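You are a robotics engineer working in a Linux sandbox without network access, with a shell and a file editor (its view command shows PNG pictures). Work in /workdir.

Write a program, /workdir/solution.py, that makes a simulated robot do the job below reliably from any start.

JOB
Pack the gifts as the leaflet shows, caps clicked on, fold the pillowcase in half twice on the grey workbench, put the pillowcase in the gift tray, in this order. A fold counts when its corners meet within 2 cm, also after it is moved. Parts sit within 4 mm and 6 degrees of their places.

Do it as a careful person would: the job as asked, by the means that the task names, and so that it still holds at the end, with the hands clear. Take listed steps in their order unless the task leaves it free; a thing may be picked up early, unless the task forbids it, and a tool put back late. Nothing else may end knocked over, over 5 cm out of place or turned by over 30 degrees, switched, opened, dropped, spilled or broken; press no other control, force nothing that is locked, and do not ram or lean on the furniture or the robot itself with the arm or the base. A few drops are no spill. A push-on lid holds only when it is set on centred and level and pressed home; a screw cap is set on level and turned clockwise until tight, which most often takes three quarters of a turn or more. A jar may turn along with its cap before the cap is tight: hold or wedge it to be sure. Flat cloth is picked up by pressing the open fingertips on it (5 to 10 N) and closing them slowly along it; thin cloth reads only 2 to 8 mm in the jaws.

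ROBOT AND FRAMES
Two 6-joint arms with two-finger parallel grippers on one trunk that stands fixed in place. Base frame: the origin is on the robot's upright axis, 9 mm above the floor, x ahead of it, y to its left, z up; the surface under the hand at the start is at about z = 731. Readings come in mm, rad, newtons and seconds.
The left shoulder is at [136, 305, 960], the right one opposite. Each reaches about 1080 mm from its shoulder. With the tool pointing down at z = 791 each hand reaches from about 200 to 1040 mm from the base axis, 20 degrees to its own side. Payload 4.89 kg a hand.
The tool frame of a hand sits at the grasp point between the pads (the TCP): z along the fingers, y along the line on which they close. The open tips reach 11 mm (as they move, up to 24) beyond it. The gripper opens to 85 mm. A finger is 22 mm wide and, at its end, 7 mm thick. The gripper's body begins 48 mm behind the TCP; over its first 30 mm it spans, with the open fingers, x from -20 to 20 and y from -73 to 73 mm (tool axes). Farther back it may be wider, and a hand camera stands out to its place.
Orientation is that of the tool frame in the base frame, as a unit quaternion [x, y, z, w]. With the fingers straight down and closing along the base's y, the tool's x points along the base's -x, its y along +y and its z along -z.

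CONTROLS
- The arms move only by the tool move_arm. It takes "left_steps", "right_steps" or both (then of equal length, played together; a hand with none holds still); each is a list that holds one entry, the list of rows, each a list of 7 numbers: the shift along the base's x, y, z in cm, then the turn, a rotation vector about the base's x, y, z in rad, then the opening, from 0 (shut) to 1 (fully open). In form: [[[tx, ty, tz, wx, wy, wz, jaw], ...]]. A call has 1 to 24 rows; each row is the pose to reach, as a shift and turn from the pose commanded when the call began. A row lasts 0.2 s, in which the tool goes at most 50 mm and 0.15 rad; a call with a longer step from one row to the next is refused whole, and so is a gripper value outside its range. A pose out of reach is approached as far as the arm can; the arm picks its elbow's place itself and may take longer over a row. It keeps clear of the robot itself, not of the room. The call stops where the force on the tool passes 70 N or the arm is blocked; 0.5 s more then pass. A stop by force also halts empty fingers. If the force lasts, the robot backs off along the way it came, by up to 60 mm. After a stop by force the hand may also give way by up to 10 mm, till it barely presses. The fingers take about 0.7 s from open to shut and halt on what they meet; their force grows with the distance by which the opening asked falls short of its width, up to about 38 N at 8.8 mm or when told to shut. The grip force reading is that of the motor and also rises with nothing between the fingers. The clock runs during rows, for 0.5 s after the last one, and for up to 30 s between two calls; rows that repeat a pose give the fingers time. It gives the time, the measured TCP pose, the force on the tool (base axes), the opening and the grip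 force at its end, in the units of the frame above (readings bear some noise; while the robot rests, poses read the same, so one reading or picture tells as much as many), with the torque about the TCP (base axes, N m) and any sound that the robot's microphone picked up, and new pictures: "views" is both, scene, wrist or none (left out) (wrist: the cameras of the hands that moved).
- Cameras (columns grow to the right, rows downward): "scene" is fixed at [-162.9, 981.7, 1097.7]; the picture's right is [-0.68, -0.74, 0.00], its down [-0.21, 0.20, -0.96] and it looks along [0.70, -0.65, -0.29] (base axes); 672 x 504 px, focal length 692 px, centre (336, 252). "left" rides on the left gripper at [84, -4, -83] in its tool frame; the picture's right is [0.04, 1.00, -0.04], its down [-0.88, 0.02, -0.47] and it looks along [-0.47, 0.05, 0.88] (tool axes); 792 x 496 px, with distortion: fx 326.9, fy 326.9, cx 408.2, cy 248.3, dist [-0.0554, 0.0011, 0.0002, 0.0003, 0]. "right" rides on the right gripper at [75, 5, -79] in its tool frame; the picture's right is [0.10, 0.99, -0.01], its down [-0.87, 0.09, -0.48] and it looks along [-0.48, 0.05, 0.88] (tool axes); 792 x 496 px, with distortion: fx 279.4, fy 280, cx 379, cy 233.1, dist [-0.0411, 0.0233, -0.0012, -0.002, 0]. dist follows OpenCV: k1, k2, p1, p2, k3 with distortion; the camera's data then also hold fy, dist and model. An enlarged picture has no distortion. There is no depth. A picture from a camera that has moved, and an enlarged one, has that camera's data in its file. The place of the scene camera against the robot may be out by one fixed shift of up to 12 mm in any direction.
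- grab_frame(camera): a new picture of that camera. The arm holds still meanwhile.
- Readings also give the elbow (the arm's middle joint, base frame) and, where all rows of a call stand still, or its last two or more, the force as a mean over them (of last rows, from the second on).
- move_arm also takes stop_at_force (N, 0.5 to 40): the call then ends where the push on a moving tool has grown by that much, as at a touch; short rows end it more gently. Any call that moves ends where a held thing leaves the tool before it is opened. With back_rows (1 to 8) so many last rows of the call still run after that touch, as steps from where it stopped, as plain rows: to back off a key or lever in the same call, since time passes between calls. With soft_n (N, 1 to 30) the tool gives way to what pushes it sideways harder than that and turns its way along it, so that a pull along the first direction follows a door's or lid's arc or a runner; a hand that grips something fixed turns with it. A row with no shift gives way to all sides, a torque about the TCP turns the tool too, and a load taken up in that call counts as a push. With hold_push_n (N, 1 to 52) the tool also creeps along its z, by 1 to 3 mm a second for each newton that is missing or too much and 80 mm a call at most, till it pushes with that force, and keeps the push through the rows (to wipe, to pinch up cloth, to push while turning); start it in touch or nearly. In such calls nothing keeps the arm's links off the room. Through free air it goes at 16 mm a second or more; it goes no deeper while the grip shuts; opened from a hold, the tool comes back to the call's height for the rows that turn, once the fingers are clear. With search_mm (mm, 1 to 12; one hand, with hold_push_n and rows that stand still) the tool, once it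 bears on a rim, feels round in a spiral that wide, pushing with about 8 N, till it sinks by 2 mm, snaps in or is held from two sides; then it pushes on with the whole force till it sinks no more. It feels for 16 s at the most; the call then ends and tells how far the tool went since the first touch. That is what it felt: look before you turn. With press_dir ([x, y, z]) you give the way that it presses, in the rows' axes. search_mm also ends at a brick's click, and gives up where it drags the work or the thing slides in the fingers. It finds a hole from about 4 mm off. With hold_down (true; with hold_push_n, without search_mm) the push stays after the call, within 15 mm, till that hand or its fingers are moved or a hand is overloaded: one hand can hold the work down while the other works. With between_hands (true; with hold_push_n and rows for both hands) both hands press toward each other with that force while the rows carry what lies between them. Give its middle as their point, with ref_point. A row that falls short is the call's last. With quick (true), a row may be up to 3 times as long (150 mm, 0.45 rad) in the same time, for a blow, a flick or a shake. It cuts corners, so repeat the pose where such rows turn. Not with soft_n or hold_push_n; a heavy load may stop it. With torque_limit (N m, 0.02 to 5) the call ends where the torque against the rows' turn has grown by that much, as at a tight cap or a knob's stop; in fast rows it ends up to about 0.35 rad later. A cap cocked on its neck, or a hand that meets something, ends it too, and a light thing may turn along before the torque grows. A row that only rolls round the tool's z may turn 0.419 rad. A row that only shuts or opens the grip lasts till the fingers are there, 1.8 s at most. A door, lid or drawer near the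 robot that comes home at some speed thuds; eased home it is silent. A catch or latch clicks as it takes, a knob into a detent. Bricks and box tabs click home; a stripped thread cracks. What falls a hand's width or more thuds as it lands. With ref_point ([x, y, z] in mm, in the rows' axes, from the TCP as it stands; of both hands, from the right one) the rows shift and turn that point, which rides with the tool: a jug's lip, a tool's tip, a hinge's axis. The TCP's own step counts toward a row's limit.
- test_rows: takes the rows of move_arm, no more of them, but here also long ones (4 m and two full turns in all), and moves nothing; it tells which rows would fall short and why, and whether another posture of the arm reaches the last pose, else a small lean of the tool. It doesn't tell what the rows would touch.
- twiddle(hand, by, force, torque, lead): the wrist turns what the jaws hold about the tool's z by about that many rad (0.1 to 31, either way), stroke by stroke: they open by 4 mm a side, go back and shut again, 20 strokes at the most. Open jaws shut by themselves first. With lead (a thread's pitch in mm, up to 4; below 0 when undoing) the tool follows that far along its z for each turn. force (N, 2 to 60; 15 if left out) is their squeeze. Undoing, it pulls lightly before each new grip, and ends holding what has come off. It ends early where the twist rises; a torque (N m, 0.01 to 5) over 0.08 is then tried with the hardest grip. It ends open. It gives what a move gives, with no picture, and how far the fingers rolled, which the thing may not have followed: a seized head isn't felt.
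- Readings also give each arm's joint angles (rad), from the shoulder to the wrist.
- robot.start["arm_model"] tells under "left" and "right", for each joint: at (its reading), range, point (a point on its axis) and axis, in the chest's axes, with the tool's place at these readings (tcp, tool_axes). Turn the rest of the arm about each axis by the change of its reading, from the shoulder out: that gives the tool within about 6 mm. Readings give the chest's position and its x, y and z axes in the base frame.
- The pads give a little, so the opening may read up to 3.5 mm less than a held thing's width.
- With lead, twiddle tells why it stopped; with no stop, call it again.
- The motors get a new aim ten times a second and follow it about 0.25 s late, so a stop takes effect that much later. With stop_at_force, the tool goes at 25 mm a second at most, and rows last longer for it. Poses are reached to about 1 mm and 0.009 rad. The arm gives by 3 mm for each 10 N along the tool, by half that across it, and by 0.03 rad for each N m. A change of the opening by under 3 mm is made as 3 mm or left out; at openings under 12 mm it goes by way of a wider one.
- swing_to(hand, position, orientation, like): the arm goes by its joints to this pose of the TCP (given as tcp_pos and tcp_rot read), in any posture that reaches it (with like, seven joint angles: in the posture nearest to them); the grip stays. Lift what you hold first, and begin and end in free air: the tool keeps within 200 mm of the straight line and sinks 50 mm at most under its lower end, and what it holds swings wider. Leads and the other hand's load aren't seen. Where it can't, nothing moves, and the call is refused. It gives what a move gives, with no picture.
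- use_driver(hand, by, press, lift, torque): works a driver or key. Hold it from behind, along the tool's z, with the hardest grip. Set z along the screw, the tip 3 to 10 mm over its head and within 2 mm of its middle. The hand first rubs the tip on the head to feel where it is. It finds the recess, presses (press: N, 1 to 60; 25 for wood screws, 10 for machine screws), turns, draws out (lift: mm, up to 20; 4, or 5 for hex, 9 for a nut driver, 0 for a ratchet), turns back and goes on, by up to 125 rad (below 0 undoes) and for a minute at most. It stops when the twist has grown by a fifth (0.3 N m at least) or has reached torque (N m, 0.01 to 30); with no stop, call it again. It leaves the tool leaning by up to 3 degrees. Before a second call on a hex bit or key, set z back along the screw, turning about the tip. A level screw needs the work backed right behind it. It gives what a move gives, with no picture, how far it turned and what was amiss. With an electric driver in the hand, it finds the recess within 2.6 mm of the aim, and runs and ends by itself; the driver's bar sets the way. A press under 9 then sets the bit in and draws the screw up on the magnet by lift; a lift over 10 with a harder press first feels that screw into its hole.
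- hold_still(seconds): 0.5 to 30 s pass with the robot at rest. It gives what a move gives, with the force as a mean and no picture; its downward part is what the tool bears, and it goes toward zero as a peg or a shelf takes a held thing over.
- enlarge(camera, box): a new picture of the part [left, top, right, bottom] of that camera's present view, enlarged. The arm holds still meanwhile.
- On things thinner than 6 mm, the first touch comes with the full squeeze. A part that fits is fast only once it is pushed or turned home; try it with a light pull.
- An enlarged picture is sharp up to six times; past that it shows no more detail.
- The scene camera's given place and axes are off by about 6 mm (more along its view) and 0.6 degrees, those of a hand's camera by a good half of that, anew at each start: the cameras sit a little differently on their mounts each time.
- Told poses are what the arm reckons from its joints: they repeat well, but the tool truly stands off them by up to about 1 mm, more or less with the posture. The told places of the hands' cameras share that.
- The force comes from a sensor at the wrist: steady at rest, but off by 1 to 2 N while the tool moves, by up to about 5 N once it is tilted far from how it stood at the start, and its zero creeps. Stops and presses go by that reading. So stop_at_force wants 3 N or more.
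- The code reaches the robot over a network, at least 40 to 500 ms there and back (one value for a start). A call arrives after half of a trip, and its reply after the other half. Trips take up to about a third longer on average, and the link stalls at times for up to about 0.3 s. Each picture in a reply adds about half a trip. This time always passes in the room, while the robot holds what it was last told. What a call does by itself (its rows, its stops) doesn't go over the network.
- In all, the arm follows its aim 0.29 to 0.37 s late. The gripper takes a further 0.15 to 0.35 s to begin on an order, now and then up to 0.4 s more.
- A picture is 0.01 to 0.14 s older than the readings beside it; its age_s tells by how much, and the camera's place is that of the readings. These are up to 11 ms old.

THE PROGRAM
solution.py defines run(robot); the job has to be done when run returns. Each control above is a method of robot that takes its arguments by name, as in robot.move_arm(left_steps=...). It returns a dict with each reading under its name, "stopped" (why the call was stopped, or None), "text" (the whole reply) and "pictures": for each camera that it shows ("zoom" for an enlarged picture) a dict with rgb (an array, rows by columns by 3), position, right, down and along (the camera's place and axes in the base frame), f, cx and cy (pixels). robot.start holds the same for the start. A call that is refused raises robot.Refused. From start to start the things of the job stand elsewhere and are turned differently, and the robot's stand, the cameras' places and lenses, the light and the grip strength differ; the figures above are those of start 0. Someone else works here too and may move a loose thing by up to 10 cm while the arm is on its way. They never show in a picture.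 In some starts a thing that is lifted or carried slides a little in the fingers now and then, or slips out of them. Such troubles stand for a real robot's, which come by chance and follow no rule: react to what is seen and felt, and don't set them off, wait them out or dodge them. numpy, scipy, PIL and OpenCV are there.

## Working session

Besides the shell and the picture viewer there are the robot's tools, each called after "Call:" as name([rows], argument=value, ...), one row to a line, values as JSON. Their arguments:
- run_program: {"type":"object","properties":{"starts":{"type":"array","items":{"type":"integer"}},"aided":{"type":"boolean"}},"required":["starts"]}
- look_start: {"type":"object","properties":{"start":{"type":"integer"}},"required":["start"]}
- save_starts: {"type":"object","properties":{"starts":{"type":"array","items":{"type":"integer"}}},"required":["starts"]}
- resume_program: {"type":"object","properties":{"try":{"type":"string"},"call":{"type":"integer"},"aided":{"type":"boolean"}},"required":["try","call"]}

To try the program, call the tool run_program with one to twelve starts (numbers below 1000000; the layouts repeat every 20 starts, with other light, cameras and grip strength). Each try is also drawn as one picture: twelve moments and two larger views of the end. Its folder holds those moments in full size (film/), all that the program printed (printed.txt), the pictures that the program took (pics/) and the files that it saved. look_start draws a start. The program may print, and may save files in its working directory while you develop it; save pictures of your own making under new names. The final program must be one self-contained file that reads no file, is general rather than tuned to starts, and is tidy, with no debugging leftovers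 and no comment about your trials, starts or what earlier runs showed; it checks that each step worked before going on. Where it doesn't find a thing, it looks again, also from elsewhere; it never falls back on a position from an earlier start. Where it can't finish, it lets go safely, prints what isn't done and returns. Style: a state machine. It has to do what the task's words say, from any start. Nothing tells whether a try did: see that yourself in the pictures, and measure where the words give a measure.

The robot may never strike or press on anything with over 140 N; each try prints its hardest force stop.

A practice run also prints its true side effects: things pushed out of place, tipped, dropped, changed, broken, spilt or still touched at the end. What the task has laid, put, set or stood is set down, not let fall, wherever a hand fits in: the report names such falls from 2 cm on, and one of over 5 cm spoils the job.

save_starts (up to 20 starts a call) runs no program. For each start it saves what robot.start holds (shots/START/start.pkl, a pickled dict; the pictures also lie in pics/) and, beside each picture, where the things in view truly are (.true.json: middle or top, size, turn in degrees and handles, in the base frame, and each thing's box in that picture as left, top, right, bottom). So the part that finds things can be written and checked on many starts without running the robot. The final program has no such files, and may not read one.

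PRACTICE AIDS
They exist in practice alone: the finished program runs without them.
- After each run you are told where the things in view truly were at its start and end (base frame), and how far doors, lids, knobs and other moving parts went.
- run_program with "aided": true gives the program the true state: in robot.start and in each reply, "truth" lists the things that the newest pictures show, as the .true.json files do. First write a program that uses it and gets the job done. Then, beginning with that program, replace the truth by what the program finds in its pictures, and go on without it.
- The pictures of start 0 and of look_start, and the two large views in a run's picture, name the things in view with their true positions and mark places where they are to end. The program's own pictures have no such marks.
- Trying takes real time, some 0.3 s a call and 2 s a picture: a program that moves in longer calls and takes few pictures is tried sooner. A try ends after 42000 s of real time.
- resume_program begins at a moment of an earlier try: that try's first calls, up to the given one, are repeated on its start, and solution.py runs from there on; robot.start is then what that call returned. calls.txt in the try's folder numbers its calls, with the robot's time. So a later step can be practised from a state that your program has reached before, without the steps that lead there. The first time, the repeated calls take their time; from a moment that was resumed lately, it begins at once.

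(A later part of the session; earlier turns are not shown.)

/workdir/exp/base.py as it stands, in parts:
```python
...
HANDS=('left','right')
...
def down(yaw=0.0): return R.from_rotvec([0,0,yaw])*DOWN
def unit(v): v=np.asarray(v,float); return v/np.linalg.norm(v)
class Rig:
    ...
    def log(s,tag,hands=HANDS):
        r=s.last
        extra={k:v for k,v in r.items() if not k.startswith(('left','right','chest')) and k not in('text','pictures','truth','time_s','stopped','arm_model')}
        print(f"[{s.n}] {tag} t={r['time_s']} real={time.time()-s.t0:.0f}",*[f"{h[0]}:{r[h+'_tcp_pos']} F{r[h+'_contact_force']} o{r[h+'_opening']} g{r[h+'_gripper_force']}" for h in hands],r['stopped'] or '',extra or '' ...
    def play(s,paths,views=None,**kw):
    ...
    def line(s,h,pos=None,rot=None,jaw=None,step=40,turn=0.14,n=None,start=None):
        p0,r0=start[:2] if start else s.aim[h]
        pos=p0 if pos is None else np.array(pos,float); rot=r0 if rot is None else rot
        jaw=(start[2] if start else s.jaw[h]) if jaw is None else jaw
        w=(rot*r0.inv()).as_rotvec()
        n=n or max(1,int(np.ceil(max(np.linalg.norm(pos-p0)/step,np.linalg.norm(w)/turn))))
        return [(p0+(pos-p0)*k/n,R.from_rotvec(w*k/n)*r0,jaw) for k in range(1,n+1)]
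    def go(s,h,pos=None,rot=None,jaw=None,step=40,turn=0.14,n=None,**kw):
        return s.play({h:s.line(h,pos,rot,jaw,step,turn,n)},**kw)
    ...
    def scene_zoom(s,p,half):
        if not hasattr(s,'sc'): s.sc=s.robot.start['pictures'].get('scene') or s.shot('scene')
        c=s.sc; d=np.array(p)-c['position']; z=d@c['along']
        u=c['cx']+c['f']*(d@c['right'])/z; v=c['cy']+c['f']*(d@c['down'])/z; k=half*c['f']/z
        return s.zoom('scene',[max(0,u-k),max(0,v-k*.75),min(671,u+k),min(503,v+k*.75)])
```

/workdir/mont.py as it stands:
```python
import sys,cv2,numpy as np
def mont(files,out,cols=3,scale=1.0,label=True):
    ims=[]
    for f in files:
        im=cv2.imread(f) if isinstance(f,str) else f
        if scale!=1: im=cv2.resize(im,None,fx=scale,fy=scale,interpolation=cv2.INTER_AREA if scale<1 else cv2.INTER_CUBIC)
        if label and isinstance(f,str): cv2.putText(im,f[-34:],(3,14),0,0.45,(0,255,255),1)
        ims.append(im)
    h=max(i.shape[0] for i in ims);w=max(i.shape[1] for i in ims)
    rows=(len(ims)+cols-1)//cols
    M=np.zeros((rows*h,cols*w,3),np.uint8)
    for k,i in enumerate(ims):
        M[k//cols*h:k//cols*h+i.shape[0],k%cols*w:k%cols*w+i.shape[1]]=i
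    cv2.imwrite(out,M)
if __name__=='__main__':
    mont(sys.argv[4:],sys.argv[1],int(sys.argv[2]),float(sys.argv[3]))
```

View /workdir/v/a.jpg

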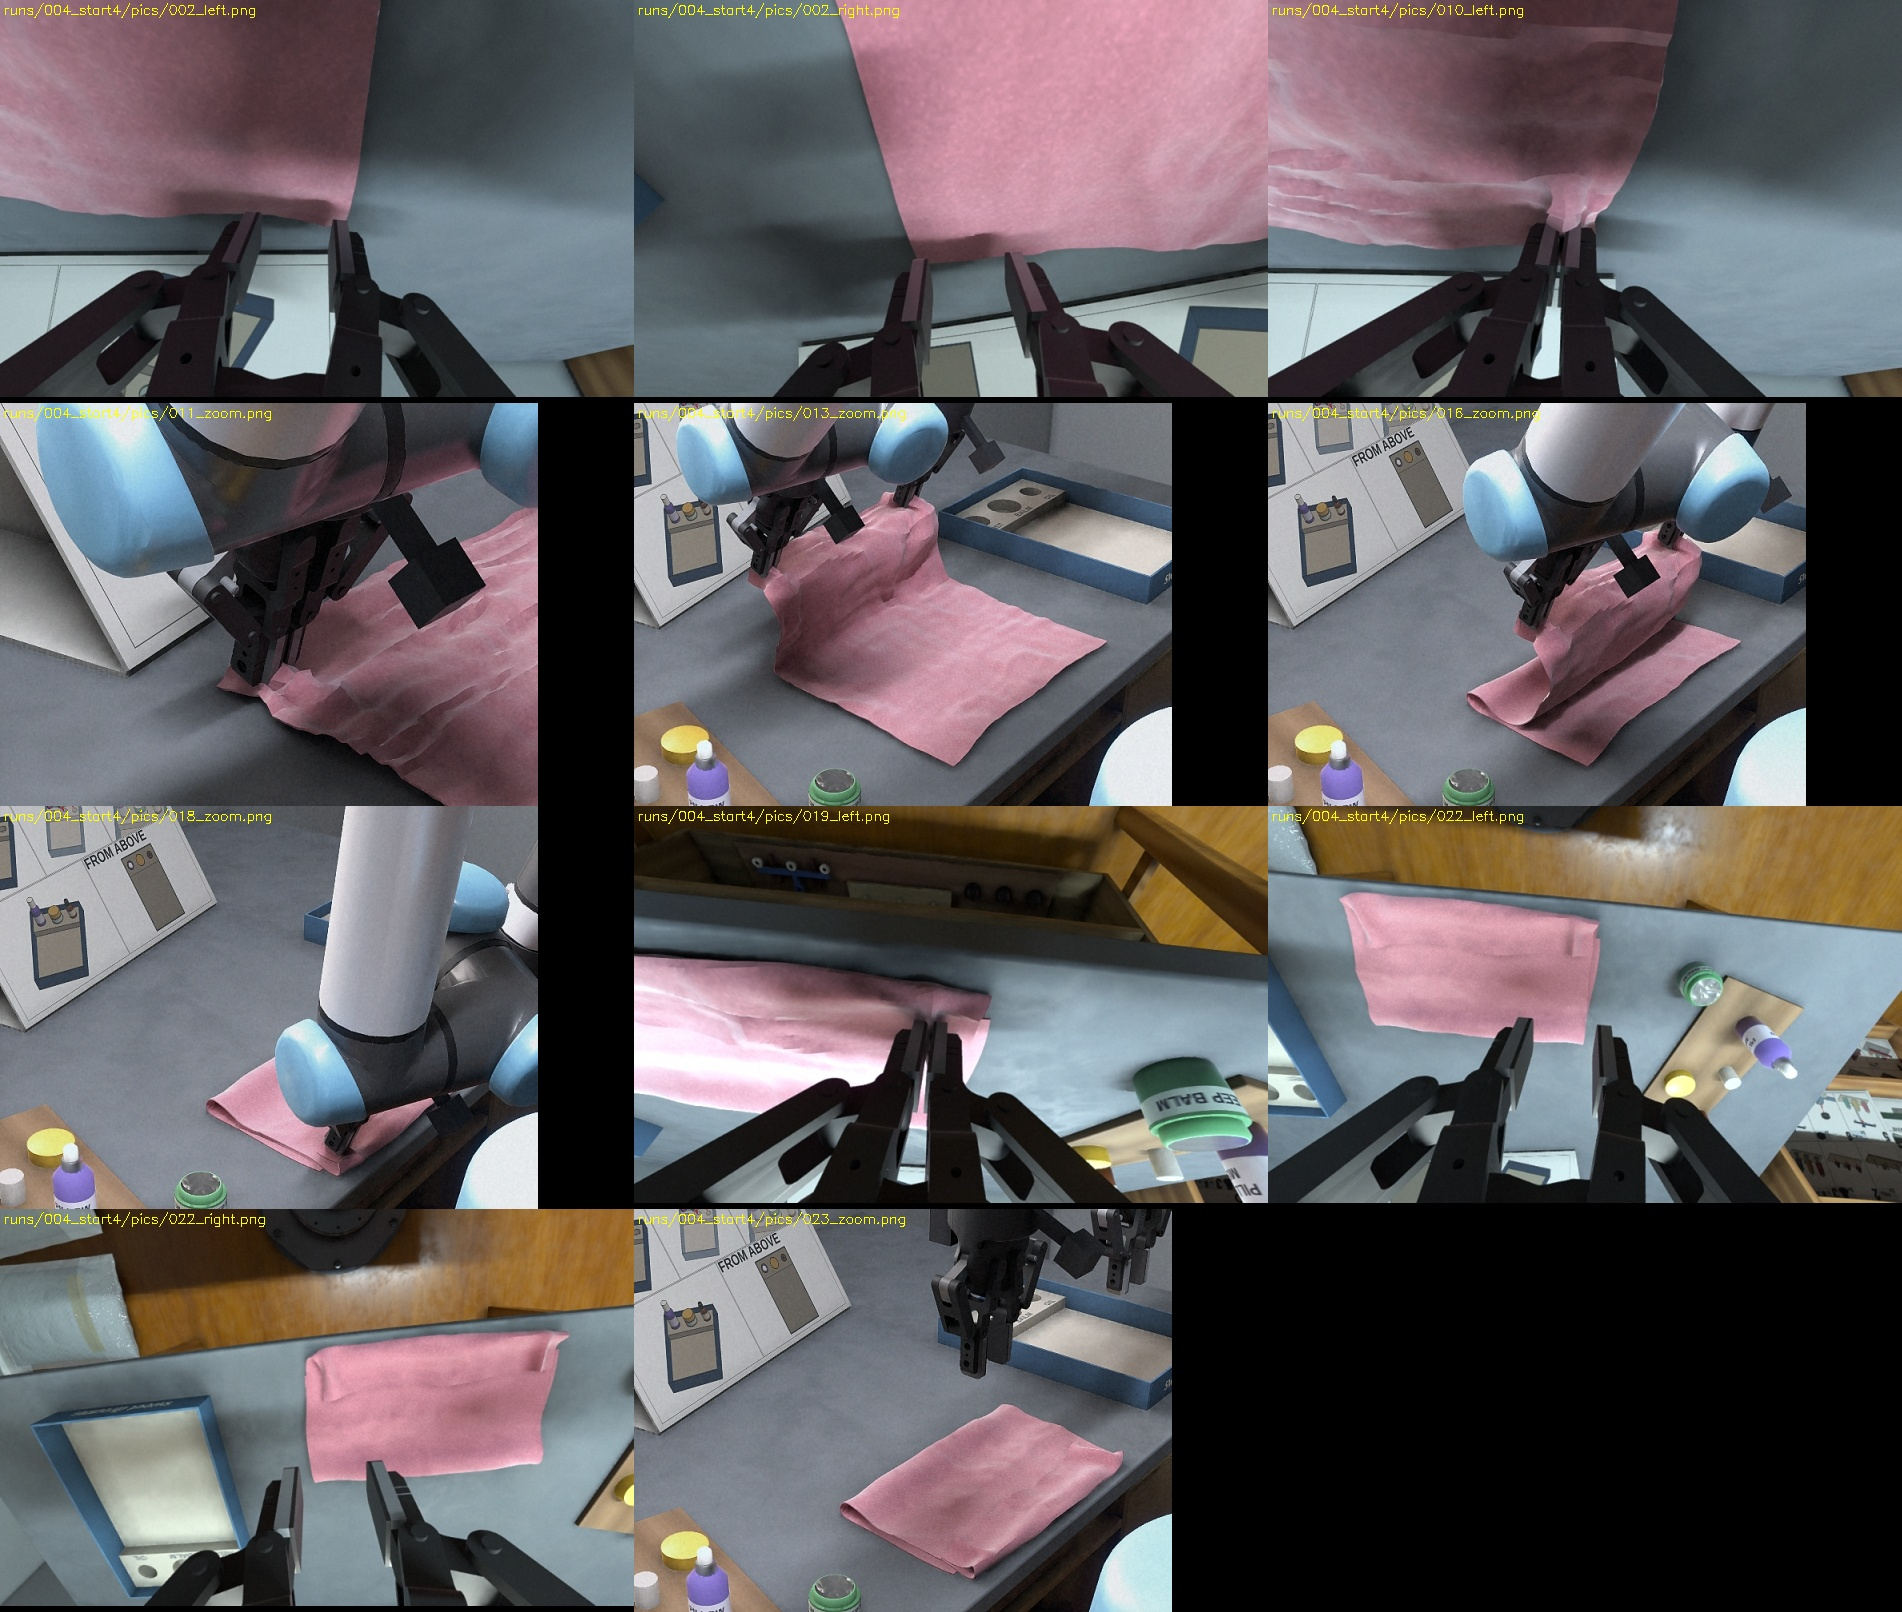

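```bash
cd /workdir && python3 - <<'E'
import re
s=open('exp/base.py').read()
s=s.replace("('left','right','chest')","('left','right','chest','stopped')").replace("r['stopped'] or ''","(r['stopped'] or '')[:90]")
s+='''
def cloth_report(g,tag=''):
    t=g.truth['pillowcase']; c=np.array(t['own_corners'])
    d=lambda i,j: round(float(np.linalg.norm(c[i]-c[j])))
    print('CLOTH',tag,c.astype(int).tolist(),'hull',np.array(t['corners'])[:,:2].astype(int).tolist(),'top',t['top_z'],'open',t['lies_open'],'d03',d(0,3),'d12',d(1,2),'d01',d(0,1),'d23',d(2,3),'d02',d(0,2),'d13',d(1,3))
'''
open('exp/base.py','w').write(s)
E
cat > last.sh <<'E'
#!/bin/bash
# usage: last.sh cols scale [grep]
cd /workdir; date; d=$(ls -d runs/* | tail -1); echo $d; cut -c1-260 $d/printed.txt | head -n -${4:-0}; python3 mont.py v/a.jpg ${1:-3} ${2:-0.6} $(ls $d/pics/*.png | grep -v 000_ | grep -E "${3:-png}")
E
chmod +x last.sh
cat > exp/c2.py <<'E'
def pinch(g,h,opening):
    p,r=g.aim[h]
    g.play({h:[(p,r,opening)]*4+[(p,r,j) for j in np.linspace(opening,0,5)[1:]]},hold_push_n=7); g.log('pinch',[h])
def run(robot):
    g=Rig(robot)
    C=np.array(g.truth['pillowcase']['own_corners']); zt=g.truth['grey workbench_top']['top'][2]
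    nl,nr,fr,fl=C
    ex=unit((fl+fr-nl-nr)*[1,1,0]); ey=np.cross(Z,ex); yaw=np.arctan2(ex[1],ex[0])
    op=30
    pl=nl+ex*18-ey*22; pr=nr+ex*10+ey*22
    pl[2]=pr[2]=zt+29
    P={'left':pl,'right':pr}; Y={'left':yaw-np.pi/2,'right':yaw+np.pi/2}
    g.play({h:g.line(h,P[h]+[0,0,100],down(Y[h]),op) for h in HANDS}); g.log('above')
    g.play({h:g.line(h,P[h]) for h in HANDS}); g.log('near')
    for h in HANDS: pinch(g,h,op)
    g.play({h:g.line(h,g.aim[h][0]+Z*30-ex*80,step=15) for h in HANDS},views='wrist'); g.log('drag')
    g.scene_zoom(C.mean(0)+[-50,0,50],300); cloth_report(g)
    nl,nr,fr,fl=np.array(g.truth['pillowcase']['own_corners'])
    S={h:g.aim[h] for h in HANDS}
    E={'left':fl-ex*18-ey*22,'right':fr-ex*18+ey*22}
    def path(h,ts):
        p0,r0=S[h]; p0=p0-Z*23; e=E[h].copy(); e[2]=zt+12
        out=[]
        for t in ts:
            r=R.from_rotvec(ey*0.6*t)*r0
            out.append((p0+(e-p0)*(1-np.cos(np.pi*t))/2+Z*110*np.sin(np.pi*t)-r.apply([0,0,23]),r,0))
        return out
    T=np.linspace(0,1,25)[1:]
    for a in range(0,24,12):
        g.play({h:path(h,T[a:a+12]) for h in HANDS},views='wrist' if a else None); g.log('arc')
        g.scene_zoom(C.mean(0)+[0,0,50],300); cloth_report(g)
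    g.play({h:g.line(h,g.aim[h][0]+Z*5,jaw=24) for h in HANDS}); g.log('open')
    g.play({h:g.line(h,g.aim[h][0]+Z*15+ex*30,step=10) for h in HANDS})
    g.play({h:g.line(h,g.aim[h][0]+[-50,0,120],down(Y[h])) for h in HANDS},views='wrist'); g.log('up')
    g.scene_zoom(C.mean(0)+[0,0,50],300); cloth_report(g)
E
cat exp/base.py exp/c2.py > solution.py
```

```text
(no output)
```

Call:
run_program(starts=[4], aided=true)

```text
start 4: the program ran to its end; ended at 31 s after 14 calls; force stops 0; side effects: none; picture: runs/005_start4/film.png
truly, at the start (base frame, mm): pillow mist bottle middle [480.0, 418.0, 795.0], turned -55.0 degrees; sleep balm jar middle [420.0, 324.0, 759.0], turned -165.0 degrees; lavender oil bottle middle [671.0, 408.0, 784.0], turned -78.0 degrees; white spray cap middle [567.0, 419.0, 759.0], turned 160.0 degrees; balm lid middle [593.0, 349.0, 754.0], turned -82.0 degrees; pillowcase middle [576.0, 43.0, 738.0], its own corners [[369.0, 198.0, 739.0], [372.0, -104.0, 739.0], [774.0, -105.0, 740.0], [772.0, 196.0, 739.0]], 100% lying open; grey workbench top [751.0, 16.0, 738.0], turned -89.0 degrees; gift tray top [525.0, -323.0, 742.0], turned -89.0 degrees; gift tray middle [562.0, -323.0, 757.0], turned -89.0 degrees; small gift board middle [555.0, 390.0, 742.0], turned -106.0 degrees; gift set leaflet middle [945.0, 4.0, 875.0], turned -80.0 degrees
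truly, at the end (base frame, mm): pillow mist bottle middle [480.0, 418.0, 795.0], turned -55.0 degrees; sleep balm jar middle [420.0, 324.0, 759.0], turned -165.0 degrees; lavender oil bottle middle [671.0, 408.0, 784.0], turned -78.0 degrees; white spray cap middle [567.0, 419.0, 759.0], turned 160.0 degrees; balm lid middle [593.0, 349.0, 754.0], turned -82.0 degrees; pillowcase middle [571.0, 124.0, 744.0], its own corners [[652.0, 250.0, 765.0], [466.0, 32.0, 742.0], [711.0, -36.0, 740.0], [665.0, 262.0, 739.0]], 57% lying open; grey workbench top [751.0, 16.0, 738.0], turned -89.0 degrees; gift tray top [525.0, -323.0, 742.0], turned -89.0 degrees; small gift board middle [555.0, 390.0, 742.0], turned -106.0 degrees; gift set leaflet middle [945.0, 4.0, 875.0], turned -80.0 degrees; gift tray middle [562.0, -323.0, 757.0], turned -89.0 degrees
[1] above t=3.2 real=2 l:[386.8, 176.4, 866.9] F[0.4, 0.1, 0.2] o29.9 g0.1 r:[381.5, -82.3, 866.8] F[0.3, 0.4, 0.4] o29.9 g0.1  
[2] near t=4.5 real=3 l:[386.9, 176.4, 767.4] F[0.0, 0.0, 0.5] o29.9 g0.0 r:[381.7, -82.2, 767.0] F[0.2, 0.5, 0.7] o29.9 g0.1  
[3] pinch t=8.1 real=12 l:[387.1, 175.7, 763.4] F[0.0, 0.1, 4.3] o2.0 g35.7  
[4] pinch t=16.4 real=40 r:[381.7, -81.9, 763.3] F[-2.5, -1.2, 13.4] o0.0 g21.5  
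[5] drag t=18.4 real=47 l:[306.5, 176.2, 791.4] F[0.2, -0.3, 0.8] o2.0 g35.2 r:[301.9, -82.3, 791.6] F[0.1, 0.2, 0.1] o0.0 g21.0  
CLOTH  [[307, 195, 766], [325, -91, 728], [720, -34, 740], [666, 262, 739]] hull [[720, -34], [666, 262], [298, 185], [325, -91]] top 771.0 open 0.99 d03 366 d12 399 d01 289 d23 301 d02 473 d13 491
[7] arc t=21.8 real=57 l:[484.1, 208.3, 890.2] F[-0.1, 0.0, 1.1] o2.0 g35.7 r:[508.7, -47.4, 890.1] F[-1.2, 0.4, 0.5] o0.0 g21.1  
CLOTH  [[476, 227, 865], [323, 29, 737], [711, -36, 740], [665, 262, 739]] hull [[711, -36], [665, 262], [437, 219], [323, 29]] top 873.0 open 0.75 d03 230 d12 393 d01 281 d23 302 d02 374 d13 414
[9] arc t=25.1 real=69 l:[660.8, 240.4, 767.2] F[0.6, 0.0, 1.8] o1.7 g35.0 r:[714.7, -12.6, 766.9] F[-1.7, 0.7, 1.2] o0.0 g21.3  
CLOTH  [[645, 258, 746], [466, 33, 741], [711, -36, 740], [666, 262, 739]] hull [[711, -36], [666, 262], [491, 229], [520, -14]] top 775.0 open 0.56 d03 22 d12 255 d01 288 d23 301 d02 301 d13 304
[11] open t=26.9 real=74 l:[660.5, 240.5, 772.6] F[0.2, 0.1, 0.7] o23.5 g0.0 r:[715.1, -12.2, 772.4] F[-2.1, 0.7, 0.6] o24.1 g0.1  
[13] up t=30.4 real=79 l:[640.6, 240.2, 907.1] F[-0.1, 0.4, 0.2] o23.5 g0.1 r:[685.6, -13.5, 903.4] F[-0.2, -0.1, -0.4] o24.1 g0.1  
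CLOTH  [[652, 250, 765], [466, 32, 742], [711, -36, 740], [665, 262, 739]] hull [[711, -36], [665, 262], [489, 232], [520, -14]] top 770.0 open 0.57 d03 31 d12 254 d01 287 d23 302 d02 293 d13 304
```

```bash
/workdir/last.sh 4 0.6 png 8
```

```text
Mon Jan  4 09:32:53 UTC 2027
runs/005_start4
[1] above t=3.2 real=2 l:[386.8, 176.4, 866.9] F[0.4, 0.1, 0.2] o29.9 g0.1 r:[381.5, -82.3, 866.8] F[0.3, 0.4, 0.4] o29.9 g0.1  
[2] near t=4.5 real=3 l:[386.9, 176.4, 767.4] F[0.0, 0.0, 0.5] o29.9 g0.0 r:[381.7, -82.2, 767.0] F[0.2, 0.5, 0.7] o29.9 g0.1  
[3] pinch t=8.1 real=12 l:[387.1, 175.7, 763.4] F[0.0, 0.1, 4.3] o2.0 g35.7  
[4] pinch t=16.4 real=40 r:[381.7, -81.9, 763.3] F[-2.5, -1.2, 13.4] o0.0 g21.5  
[5] drag t=18.4 real=47 l:[306.5, 176.2, 791.4] F[0.2, -0.3, 0.8] o2.0 g35.2 r:[301.9, -82.3, 791.6] F[0.1, 0.2, 0.1] o0.0 g21.0  
```

View /workdir/v/a.jpg

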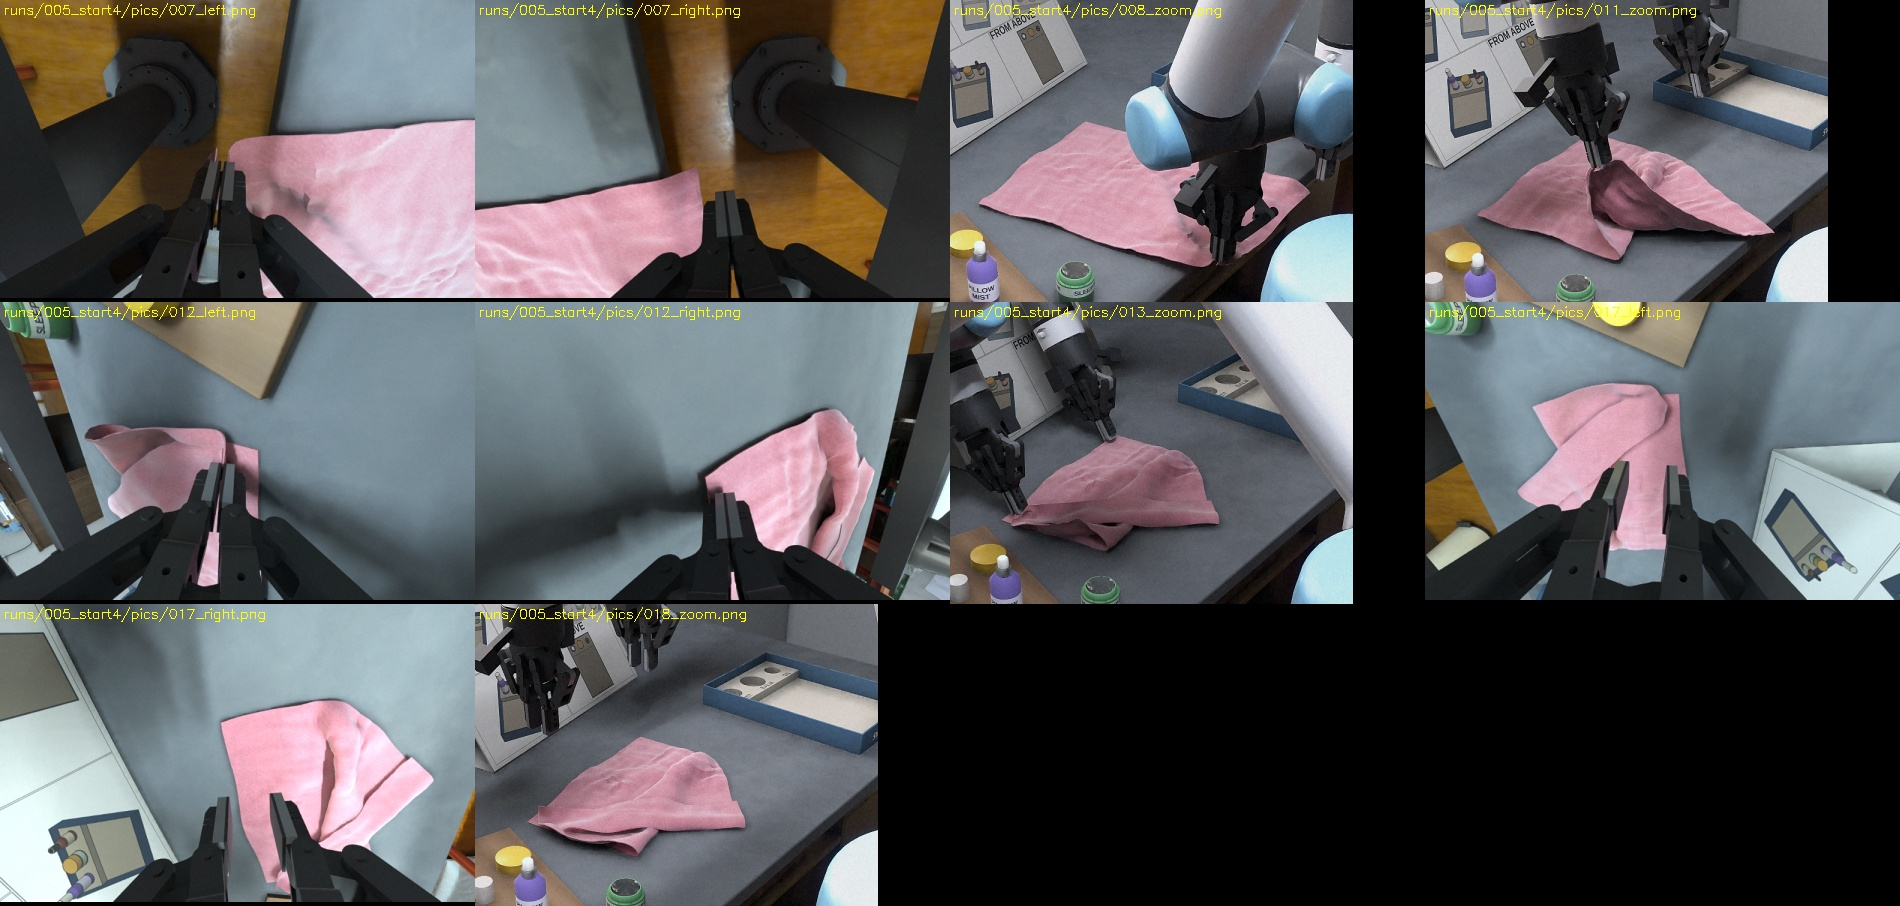

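```bash
cd /workdir && cat >> exp/base.py <<'E'
def print(*a):
    open('log.txt','a').write(' '.join(str(x) for x in a)+'\n')
LAYOUT={0:(865,203),1:(812,-96),2:(688,-114),3:(732,-41),4:(751,16),5:(811,-63),6:(765,-158),7:(862,-156),8:(787,110),9:(850,-212),10:(778,-79),11:(862,142),12:(764,-238),13:(791,161),14:(868,172),15:(797,-1),16:(773,-71),17:(780,75),18:(720,-15),19:(753,52)}
def which(g):
    p=np.array(g.truth['grey workbench_top']['top'][:2]); return min(LAYOUT,key=lambda k:np.linalg.norm(p-LAYOUT[k]))
E
cat > last.sh <<'E'
#!/bin/bash
# usage: last.sh nruns cols scale [picgrep] [loggrep]
cd /workdir; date; fs=""
for d in $(ls -d runs/* | sort -V | tail -${1:-1}); do echo $d; tail -5 $d/printed.txt | cut -c1-300; cat $d/log.txt | grep -E "${5:-.}" | cut -c1-240; fs="$fs $(ls $d/pics/*.png | grep -v 000_ | grep -E "${4:-png}")"; done
python3 mont.py v/a.jpg ${2:-3} ${3:-0.6} $fs
E
cat > exp/c3.py <<'E'
def pinch(g,h,opening,n=3):
    p,r=g.aim[h]
    g.play({h:[(p,r,opening)]*5+[(p,r,j) for j in np.linspace(opening,0,n+1)[1:]]},hold_push_n=7); g.log('pinch',[h])
def run(robot):
    g=Rig(robot)
    op,tilt,zend,side={4:(20,0.8,12,18),3:(14,0.6,12,18),19:(24,0.8,25,14)}[which(g)]
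    C=np.array(g.truth['pillowcase']['own_corners']); zt=g.truth['grey workbench_top']['top'][2]
    nl,nr,fr,fl=C
    ex=unit((fl+fr-nl-nr)*[1,1,0]); ey=np.cross(Z,ex); yaw=np.arctan2(ex[1],ex[0])
    ins=op/2+6
    pl=nl+ex*ins-ey*side; pr=nr+ex*ins+ey*side
    pl[2]=pr[2]=zt+29
    P={'left':pl,'right':pr}; Y={'left':yaw-np.pi/2,'right':yaw+np.pi/2}
    g.play({h:g.line(h,P[h]+[0,0,100],down(Y[h]),op) for h in HANDS})
    g.play({h:g.line(h,P[h]) for h in HANDS})
    for h in HANDS: pinch(g,h,op,2)
    g.play({h:g.line(h,g.aim[h][0]+Z*20-ex*60,step=15) for h in HANDS}); g.log('drag')
    g.scene_zoom(C.mean(0)+[-50,0,50],300); cloth_report(g)
    nl,nr,fr,fl=np.array(g.truth['pillowcase']['own_corners'])
    S={h:g.aim[h] for h in HANDS}
    E={'left':fl-ex*(op+6)-ey*side,'right':fr-ex*(op+6)+ey*side}
    def path(h,ts):
        p0,r0=S[h]; p0=p0-Z*23; e=E[h].copy(); e[2]=zt+zend
        out=[]
        for t in ts:
            r=R.from_rotvec(ey*tilt*t)*r0
            out.append((p0+(e-p0)*(1-np.cos(np.pi*t))/2+Z*90*np.sin(np.pi*t)-r.apply([0,0,23]),r,0))
        return out
    T=np.linspace(0,1,21)[1:]
    g.play({h:path(h,T) for h in HANDS}); g.log('arc')
    g.scene_zoom(C.mean(0)+[40,0,20],220); cloth_report(g)
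    g.play({h:g.line(h,g.aim[h][0]+Z*8,jaw=24) for h in HANDS}); g.log('open')
    g.scene_zoom(C.mean(0)+[40,0,20],220); cloth_report(g)
    g.play({h:g.line(h,g.aim[h][0]+Z*5+ex*35,step=10) for h in HANDS})
    g.play({h:g.line(h,g.aim[h][0]+[-50,0,150],down(Y[h])) for h in HANDS}); g.log('up')
    g.scene_zoom(C.mean(0)+[40,0,20],220); cloth_report(g)
E
cat exp/base.py exp/c3.py > solution.py
```

```text
(no output)
```

Call:
run_program(starts=[4,3,19], aided=true)

```text
start 4: the program ran to its end; ended at 31 s after 13 calls; force stops 0; side effects: none; picture: runs/006_start4/film.png
truly, at the start (base frame, mm): pillow mist bottle middle [480.0, 418.0, 795.0], turned -55.0 degrees; sleep balm jar middle [420.0, 324.0, 759.0], turned -165.0 degrees; lavender oil bottle middle [671.0, 408.0, 784.0], turned -78.0 degrees; white spray cap middle [567.0, 419.0, 759.0], turned 160.0 degrees; balm lid middle [593.0, 349.0, 754.0], turned -82.0 degrees; pillowcase middle [576.0, 43.0, 738.0], its own corners [[369.0, 198.0, 739.0], [372.0, -104.0, 739.0], [774.0, -105.0, 740.0], [772.0, 196.0, 739.0]], 100% lying open; grey workbench top [751.0, 16.0, 738.0], turned -89.0 degrees; gift tray top [525.0, -323.0, 742.0], turned -89.0 degrees; gift tray middle [562.0, -323.0, 757.0], turned -89.0 degrees; small gift board middle [555.0, 390.0, 742.0], turned -106.0 degrees; gift set leaflet middle [945.0, 4.0, 875.0], turned -80.0 degrees
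truly, at the end (base frame, mm): pillow mist bottle middle [480.0, 418.0, 795.0], turned -55.0 degrees; sleep balm jar middle [420.0, 324.0, 759.0], turned -165.0 degrees; lavender oil bottle middle [671.0, 408.0, 784.0], turned -78.0 degrees; white spray cap middle [567.0, 419.0, 759.0], turned 160.0 degrees; balm lid middle [593.0, 349.0, 754.0], turned -82.0 degrees; pillowcase middle [569.0, 42.0, 739.0], its own corners [[366.0, 196.0, 739.0], [365.0, -102.0, 739.0], [767.0, -107.0, 740.0], [765.0, 195.0, 739.0]], 100% lying open; grey workbench top [751.0, 16.0, 738.0], turned -89.0 degrees; gift tray top [525.0, -323.0, 742.0], turned -89.0 degrees; gift set leaflet middle [948.0, 6.0, 875.0], turned -80.0 degrees; gift tray middle [562.0, -323.0, 757.0], turned -89.0 degrees; small gift board middle [555.0, 390.0, 742.0], turned -106.0 degrees

start 3: the program ran to its end; ended at 25 s after 13 calls; force stops 1, the hardest at 79 N; side effects: none; picture: runs/006_start3/film.png
truly, at the start (base frame, mm): pillow mist bottle middle [657.0, 317.0, 798.0], turned -26.0 degrees; sleep balm jar middle [437.0, 303.0, 767.0], turned 163.0 degrees; lavender oil bottle middle [507.0, 359.0, 786.0], turned -45.0 degrees; white spray cap middle [639.0, 359.0, 758.0], turned -110.0 degrees; balm lid middle [490.0, 230.0, 752.0], turned 162.0 degrees; pillowcase middle [558.0, -12.0, 737.0], its own corners [[353.0, 146.0, 737.0], [351.0, -156.0, 737.0], [754.0, -163.0, 738.0], [756.0, 138.0, 737.0]], 100% lying open; grey workbench top [732.0, -41.0, 736.0], turned -90.0 degrees; gift tray top [497.0, -377.0, 740.0], turned -90.0 degrees; small gift board middle [562.0, 317.0, 740.0], turned -63.0 degrees; gift tray middle [539.0, -377.0, 757.0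], turned -90.0 degrees
truly, at the end (base frame, mm): pillow mist bottle middle [657.0, 317.0, 798.0], turned -26.0 degrees; sleep balm jar middle [437.0, 303.0, 767.0], turned 163.0 degrees; lavender oil bottle middle [507.0, 359.0, 786.0], turned -45.0 degrees; white spray cap middle [639.0, 359.0, 758.0], turned -110.0 degrees; balm lid middle [490.0, 230.0, 752.0], turned 162.0 degrees; pillowcase middle [555.0, -10.0, 737.0], its own corners [[350.0, 144.0, 737.0], [350.0, -156.0, 737.0], [753.0, -159.0, 738.0], [750.0, 143.0, 737.0]], 100% lying open; grey workbench top [732.0, -41.0, 736.0], turned -90.0 degrees; gift tray top [497.0, -377.0, 740.0], turned -90.0 degrees; gift set leaflet middle [957.0, -128.0, 878.0], turned -99.0 degrees; small gift board middle [562.0, 317.0, 740.0], turned -63.0 degrees; gift tray middle [539.0, -377.0, 757.0], turned -90.0 degrees

start 19: the program ran to its end; ended at 35 s after 13 calls; force stops 0; side effects: none; picture: runs/006_start19/film.png
truly, at the start (base frame, mm): pillow mist bottle middle [602.0, 481.0, 747.0], turned 3.0 degrees; sleep balm jar middle [379.0, 308.0, 755.0], turned 33.0 degrees; lavender oil bottle middle [539.0, 437.0, 768.0], turned 25.0 degrees; white spray cap middle [417.0, 389.0, 751.0], turned -164.0 degrees; balm lid middle [474.0, 436.0, 742.0], turned -97.0 degrees; pillowcase middle [576.0, 67.0, 731.0], its own corners [[359.0, 207.0, 731.0], [382.0, -94.0, 731.0], [784.0, -67.0, 732.0], [761.0, 233.0, 731.0]], 100% lying open; grey workbench top [753.0, 52.0, 730.0], turned -85.0 degrees; gift tray top [550.0, -302.0, 734.0], turned -85.0 degrees; small gift board middle [530.0, 344.0, 734.0], turned -90.0 degrees; gift tray middle [587.0, -299.0, 749.0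], turned -85.0 degrees
truly, at the end (base frame, mm): pillow mist bottle middle [602.0, 481.0, 747.0], turned 3.0 degrees; sleep balm jar middle [379.0, 308.0, 755.0], turned 33.0 degrees; lavender oil bottle middle [539.0, 437.0, 768.0], turned 25.0 degrees; white spray cap middle [417.0, 389.0, 751.0], turned -164.0 degrees; balm lid middle [474.0, 436.0, 742.0], turned -97.0 degrees; pillowcase middle [569.0, 65.0, 731.0], its own corners [[357.0, 206.0, 731.0], [374.0, -92.0, 731.0], [776.0, -70.0, 732.0], [755.0, 230.0, 731.0]], 100% lying open; grey workbench top [753.0, 52.0, 730.0], turned -85.0 degrees; small gift board middle [530.0, 344.0, 734.0], turned -90.0 degrees; gift tray middle [587.0, -299.0, 749.0], turned -85.0 degrees; gift set leaflet middle [1007.0, -150.0, 863.0], turned -77.0 degrees
```

```bash
/workdir/last.sh 3 4 0.65
```

```text
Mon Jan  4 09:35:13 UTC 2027
runs/006_start3
[3] pinch t=8.2 real=10 l:[365.4, 128.0, 762.5] F[0.4, -0.5, 2.1] o0.0 g20.3  
[4] pinch t=9.7 real=15 r:[363.6, -138.1, 761.9] F[0.8, 0.0, 0.4] o13.9 g0.0 stopped in row 4 (left hand): the force on the tool passed its limit at 79 N (the readings {'stops so far': '1, the hardest at 79 N'}
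[5] drag t=11.7 real=18 l:[305.9, 128.7, 781.4] F[0.5, -0.1, 0.0] o0.0 g19.4 r:[303.7, -136.8, 781.7] F[0.3, -0.2, -0.4] o0.0 g19.5  {'stops so far': '1, the hardest at 79 N'}
CLOTH  [[350, 144, 737], [350, -156, 737], [753, -159, 738], [750, 143, 737]] hull [[753, -159], [750, 143], [350, 144], [350, -156]] top 738.0 open 1.0 d03 400 d12 403 d01 300 d23 302 d02 504 d13 499
[7] arc t=17.3 real=23 l:[742.9, 124.5, 766.2] F[0.1, -0.5, 2.7] o0.0 g19.6 r:[745.8, -140.8, 766.9] F[-0.9, -1.3, 0.3] o0.0 g19.7  {'stops so far': '1, the hardest at 79 N'}
CLOTH  [[350, 144, 737], [350, -156, 737], [753, -159, 738], [750, 143, 737]] hull [[753, -159], [750, 143], [350, 144], [350, -156]] top 738.0 open 1.0 d03 400 d12 403 d01 300 d23 302 d02 504 d13 499
[9] open t=19.8 real=25 l:[742.8, 124.5, 774.0] F[0.1, -0.5, 2.3] o24.1 g0.1 r:[745.9, -140.9, 775.2] F[-1.1, -1.5, -0.4] o24.1 g0.1  {'stops so far': '1, the hardest at 79 N'}
CLOTH  [[350, 144, 737], [350, -156, 737], [753, -159, 738], [750, 143, 737]] hull [[753, -159], [750, 143], [350, 144], [350, -156]] top 738.0 open 1.0 d03 400 d12 403 d01 300 d23 302 d02 504 d13 499
[12] up t=24.3 real=28 l:[727.8, 124.3, 928.7] F[0.0, 0.5, 0.1] o24.1 g0.0 r:[731.2, -141.9, 929.9] F[0.0, -0.3, -0.6] o24.1 g0.1  {'stops so far': '1, the hardest at 79 N'}
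CLOTH  [[350, 144, 737], [350, -156, 737], [753, -159, 738], [750, 143, 737]] hull [[753, -159], [750, 143], [350, 144], [350, -156]] top 738.0 open 1.0 d03 400 d12 403 d01 300 d23 302 d02 504 d13 499
runs/006_start4
[3] pinch t=11.9 real=23 l:[384.7, 179.9, 763.2] F[-0.1, 0.3, 2.6] o0.0 g0.1  
[4] pinch t=19.2 real=45 r:[387.4, -86.1, 763.6] F[0.1, 0.7, 2.6] o0.0 g0.6  
[5] drag t=21.0 real=49 l:[324.5, 180.8, 782.4] F[-0.1, 0.5, -0.6] o0.0 g0.1 r:[328.0, -86.5, 781.6] F[0.2, 0.5, 0.1] o0.0 g0.2  
CLOTH  [[366, 196, 739], [365, -102, 739], [767, -107, 740], [765, 195, 739]] hull [[765, 195], [366, 196], [365, -102], [767, -107]] top 740.0 open 1.0 d03 399 d12 402 d01 298 d23 302 d02 503 d13 498
[7] arc t=25.5 real=52 l:[744.2, 177.2, 795.3] F[-0.5, 0.5, 0.8] o0.0 g0.1 r:[741.0, -89.3, 798.3] F[-2.1, 0.7, 0.9] o0.0 g0.4  {'the left wrist leant on something, up to 5 N': ''}
CLOTH  [[366, 196, 739], [365, -102, 739], [767, -107, 740], [765, 195, 739]] hull [[765, 195], [366, 196], [365, -102], [767, -107]] top 740.0 open 1.0 d03 399 d12 402 d01 298 d23 302 d02 503 d13 498
[9] open t=27.2 real=54 l:[744.0, 177.7, 801.8] F[-0.2, -0.2, 1.0] o24.1 g0.1 r:[740.3, -89.2, 806.5] F[-2.2, 0.8, 0.8] o24.1 g0.1  {'the left wrist leant on something, up to 4 N': ''}
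CLOTH  [[366, 196, 739], [365, -102, 739], [767, -107, 740], [765, 195, 739]] hull [[765, 195], [366, 196], [365, -102], [767, -107]] top 740.0 open 1.0 d03 399 d12 402 d01 298 d23 302 d02 503 d13 498
[12] up t=30.4 real=57 l:[702.6, 177.1, 952.9] F[-0.4, 0.0, 0.1] o24.1 g0.0 r:[690.4, -90.3, 956.7] F[0.4, 0.2, -0.5] o24.1 g0.0  
CLOTH  [[366, 196, 739], [365, -102, 739], [767, -107, 740], [765, 195, 739]] hull [[765, 195], [366, 196], [365, -102], [767, -107]] top 740.0 open 1.0 d03 399 d12 402 d01 298 d23 302 d02 503 d13 498
runs/006_start19
[3] pinch t=12.5 real=19 l:[377.7, 194.1, 756.4] F[-0.2, -0.5, 2.0] o0.0 g21.9  
[4] pinch t=20.3 real=41 r:[399.0, -79.1, 755.7] F[0.8, 0.3, 3.1] o0.7 g0.2  
[5] drag t=22.4 real=45 l:[317.5, 190.1, 774.6] F[-0.6, 0.4, 0.3] o0.0 g22.3 r:[339.0, -83.1, 774.2] F[0.1, -0.9, 0.4] o0.7 g0.1  
CLOTH  [[357, 206, 731], [374, -92, 731], [776, -70, 732], [755, 230, 731]] hull [[755, 230], [357, 206], [374, -92], [776, -70]] top 732.0 open 1.0 d03 399 d12 403 d01 298 d23 301 d02 502 d13 499
[7] arc t=27.4 real=48 l:[718.4, 214.2, 812.4] F[0.4, -0.3, 0.0] o0.0 g22.8 r:[731.3, -59.0, 816.3] F[1.8, -2.4, -0.8] o0.7 g0.1  
CLOTH  [[357, 206, 731], [374, -92, 731], [776, -70, 732], [755, 230, 731]] hull [[755, 230], [357, 206], [374, -92], [776, -70]] top 732.0 open 1.0 d03 399 d12 403 d01 298 d23 301 d02 502 d13 499
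[9] open t=30.0 real=50 l:[717.8, 214.3, 819.9] F[-0.1, -0.5, -0.4] o24.1 g0.1 r:[730.1, -59.6, 823.1] F[1.9, -2.4, -1.2] o23.7 g0.0  
CLOTH  [[357, 206, 731], [374, -92, 731], [776, -70, 732], [755, 230, 731]] hull [[755, 230], [357, 206], [374, -92], [776, -70]] top 732.0 open 1.0 d03 399 d12 403 d01 298 d23 301 d02 502 d13 499
[12] up t=34.2 real=53 l:[676.5, 214.9, 971.2] F[-1.3, 0.2, 0.0] o24.1 g0.1 r:[680.3, -60.2, 973.0] F[-0.7, 0.2, 0.5] o23.7 g0.0  
CLOTH  [[357, 206, 731], [374, -92, 731], [776, -70, 732], [755, 230, 731]] hull [[755, 230], [357, 206], [374, -92], [776, -70]] top 732.0 open 1.0 d03 399 d12 403 d01 298 d23 301 d02 502 d13 499
```

View /workdir/v/a.jpg

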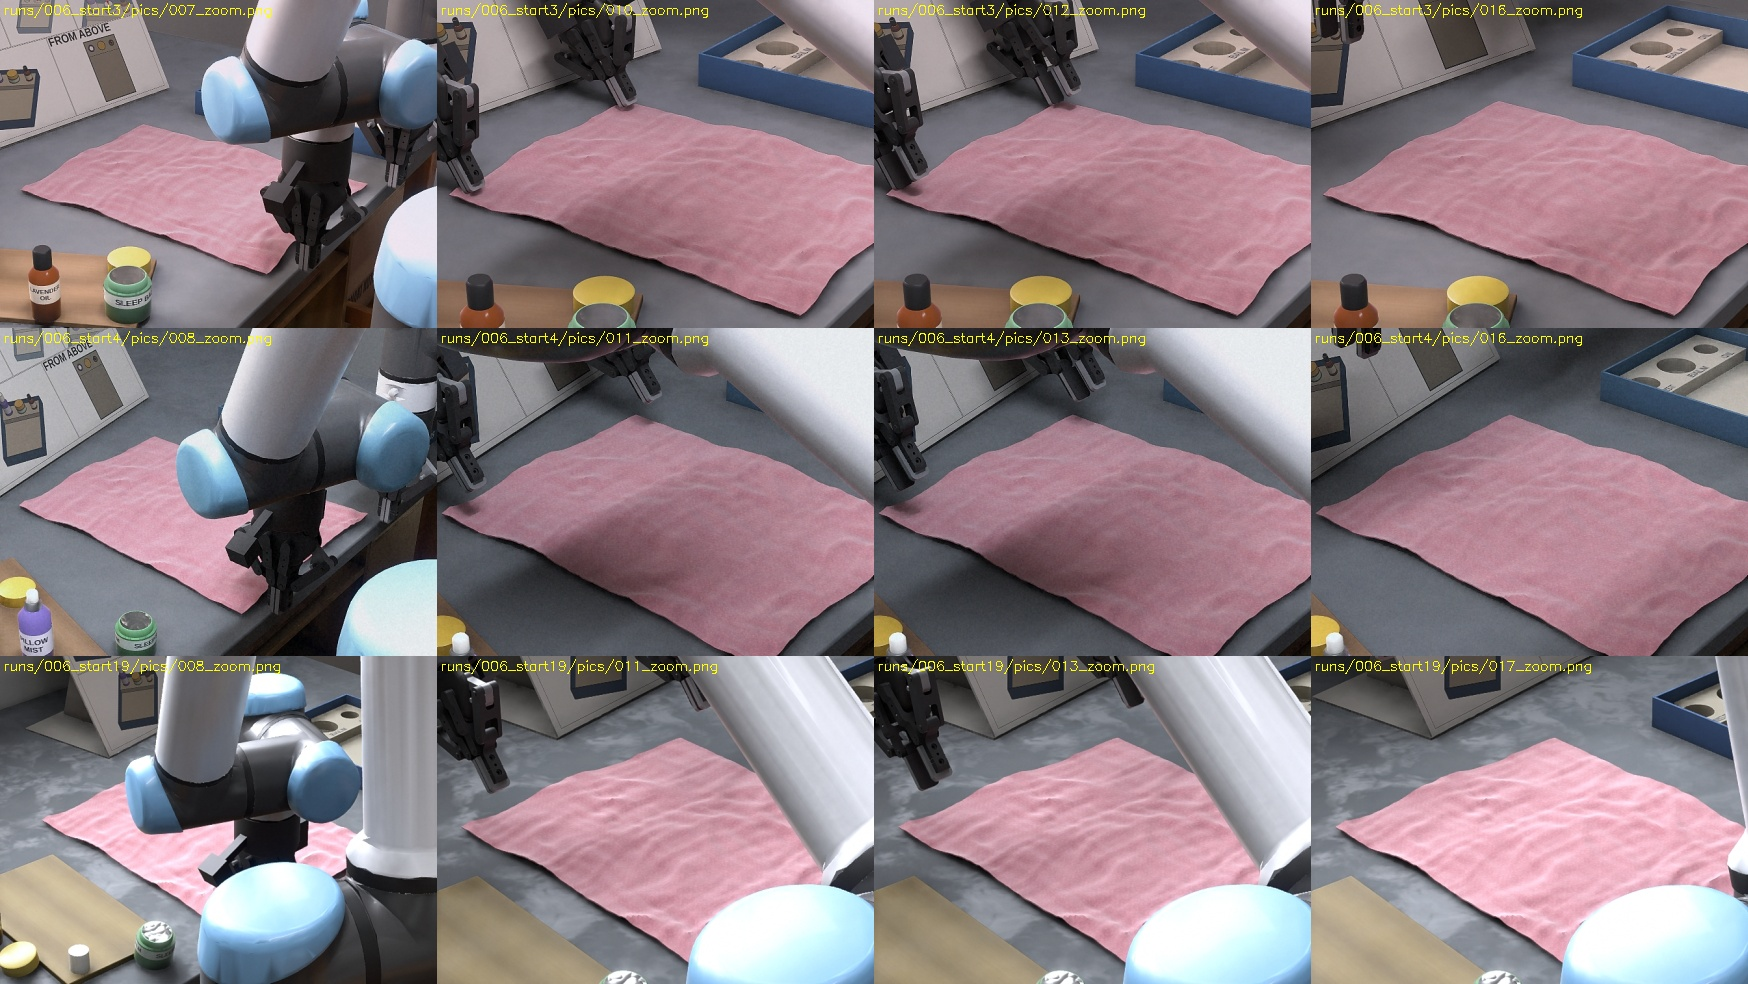

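```bash
cd /workdir && cat > exp/c4.py <<'E'
def pinch(g,h,opening,n=4,f=7):
    p,r=g.aim[h]
    g.play({h:[(p,r,opening)]*4+[(p,r,j) for j in np.linspace(opening,0,n+1)[1:]]},hold_push_n=f); g.log('pinch',[h])
    g.go(h,g.aim[h][0]+Z*4)
def run(robot):
    g=Rig(robot)
    op,ins,side,ang,tilt,zend={4:(34,22,18,90,0.3,12),3:(40,25,18,90,0.3,12),10:(50,30,18,90,0.0,12),8:(34,19,22,90,0.0,12),2:(36,27,27,45,0.3,12),12:(36,9,26,0,0.5,25)}[which(g)]
    C=np.array(g.truth['pillowcase']['own_corners']); zt=g.truth['grey workbench_top']['top'][2]
    nl,nr,fr,fl=C
    ex=unit((fl+fr-nl-nr)*[1,1,0]); ey=np.cross(Z,ex); yaw=np.arctan2(ex[1],ex[0])
    pl=nl+ex*ins-ey*side; pr=nr+ex*ins+ey*side
    pl[2]=pr[2]=zt+29
    P={'left':pl,'right':pr}; Y={'left':yaw-np.radians(ang),'right':yaw+np.radians(ang)}
    if ang==45: Y={'left':yaw+np.radians(ang),'right':yaw-np.radians(ang)}
    t0=-0.5 if ang==0 else 0
    g.play({h:g.line(h,P[h]+[0,0,100],R.from_rotvec(ey*t0)*down(Y[h]),op) for h in HANDS})
    g.play({h:g.line(h,P[h]) for h in HANDS})
    for h in HANDS: pinch(g,h,op,4)
    inw={'left':-ey,'right':ey}; k=8 if ang<90 else 0
    g.play({h:g.line(h,g.aim[h][0]+Z*15-ex*60+inw[h]*k,step=15) for h in HANDS}); g.log('drag')
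    g.scene_zoom(C.mean(0)+[-50,0,50],300); cloth_report(g)
    nl,nr,fr,fl=np.array(g.truth['pillowcase']['own_corners'])
    S={h:g.aim[h] for h in HANDS}
    back=ins+op/2*np.sin(np.radians(ang))-8
    E={'left':fl-ex*back-ey*(side+k),'right':fr-ex*back+ey*(side+k)}
    def path(h,ts):
        p0,r0=S[h]; p0=p0+r0.apply([0,0,23]); e=E[h].copy(); e[2]=zt+zend
        out=[]
        for t in ts:
            r=R.from_rotvec(ey*(tilt-t0)*t)*r0
            out.append((p0+(e-p0)*(1-np.cos(np.pi*t))/2+Z*90*np.sin(np.pi*t)-r.apply([0,0,23]),r,0))
        return out
    T=np.linspace(0,1,21)[1:]
    g.play({h:path(h,T) for h in HANDS}); g.log('arc')
    g.scene_zoom(C.mean(0)+[40,0,20],220); cloth_report(g)
    g.play({h:g.line(h,g.aim[h][0]+Z*3,jaw=36) for h in HANDS})
    g.scene_zoom(C.mean(0)+[40,0,20],220); cloth_report(g)
    g.play({h:g.line(h,g.aim[h][0]+ex*60,step=10) for h in HANDS})
    g.play({h:g.line(h,g.aim[h][0]+[-30,0,150],down(Y[h])) for h in HANDS})
    g.scene_zoom(C.mean(0)+[40,0,20],220); cloth_report(g)
E
sed -i "s/,'hull',np.array(t\['corners'\])\[:,:2\].astype(int).tolist()//" exp/base.py
cat exp/base.py exp/c4.py > solution.py
```

```text
(no output)
```

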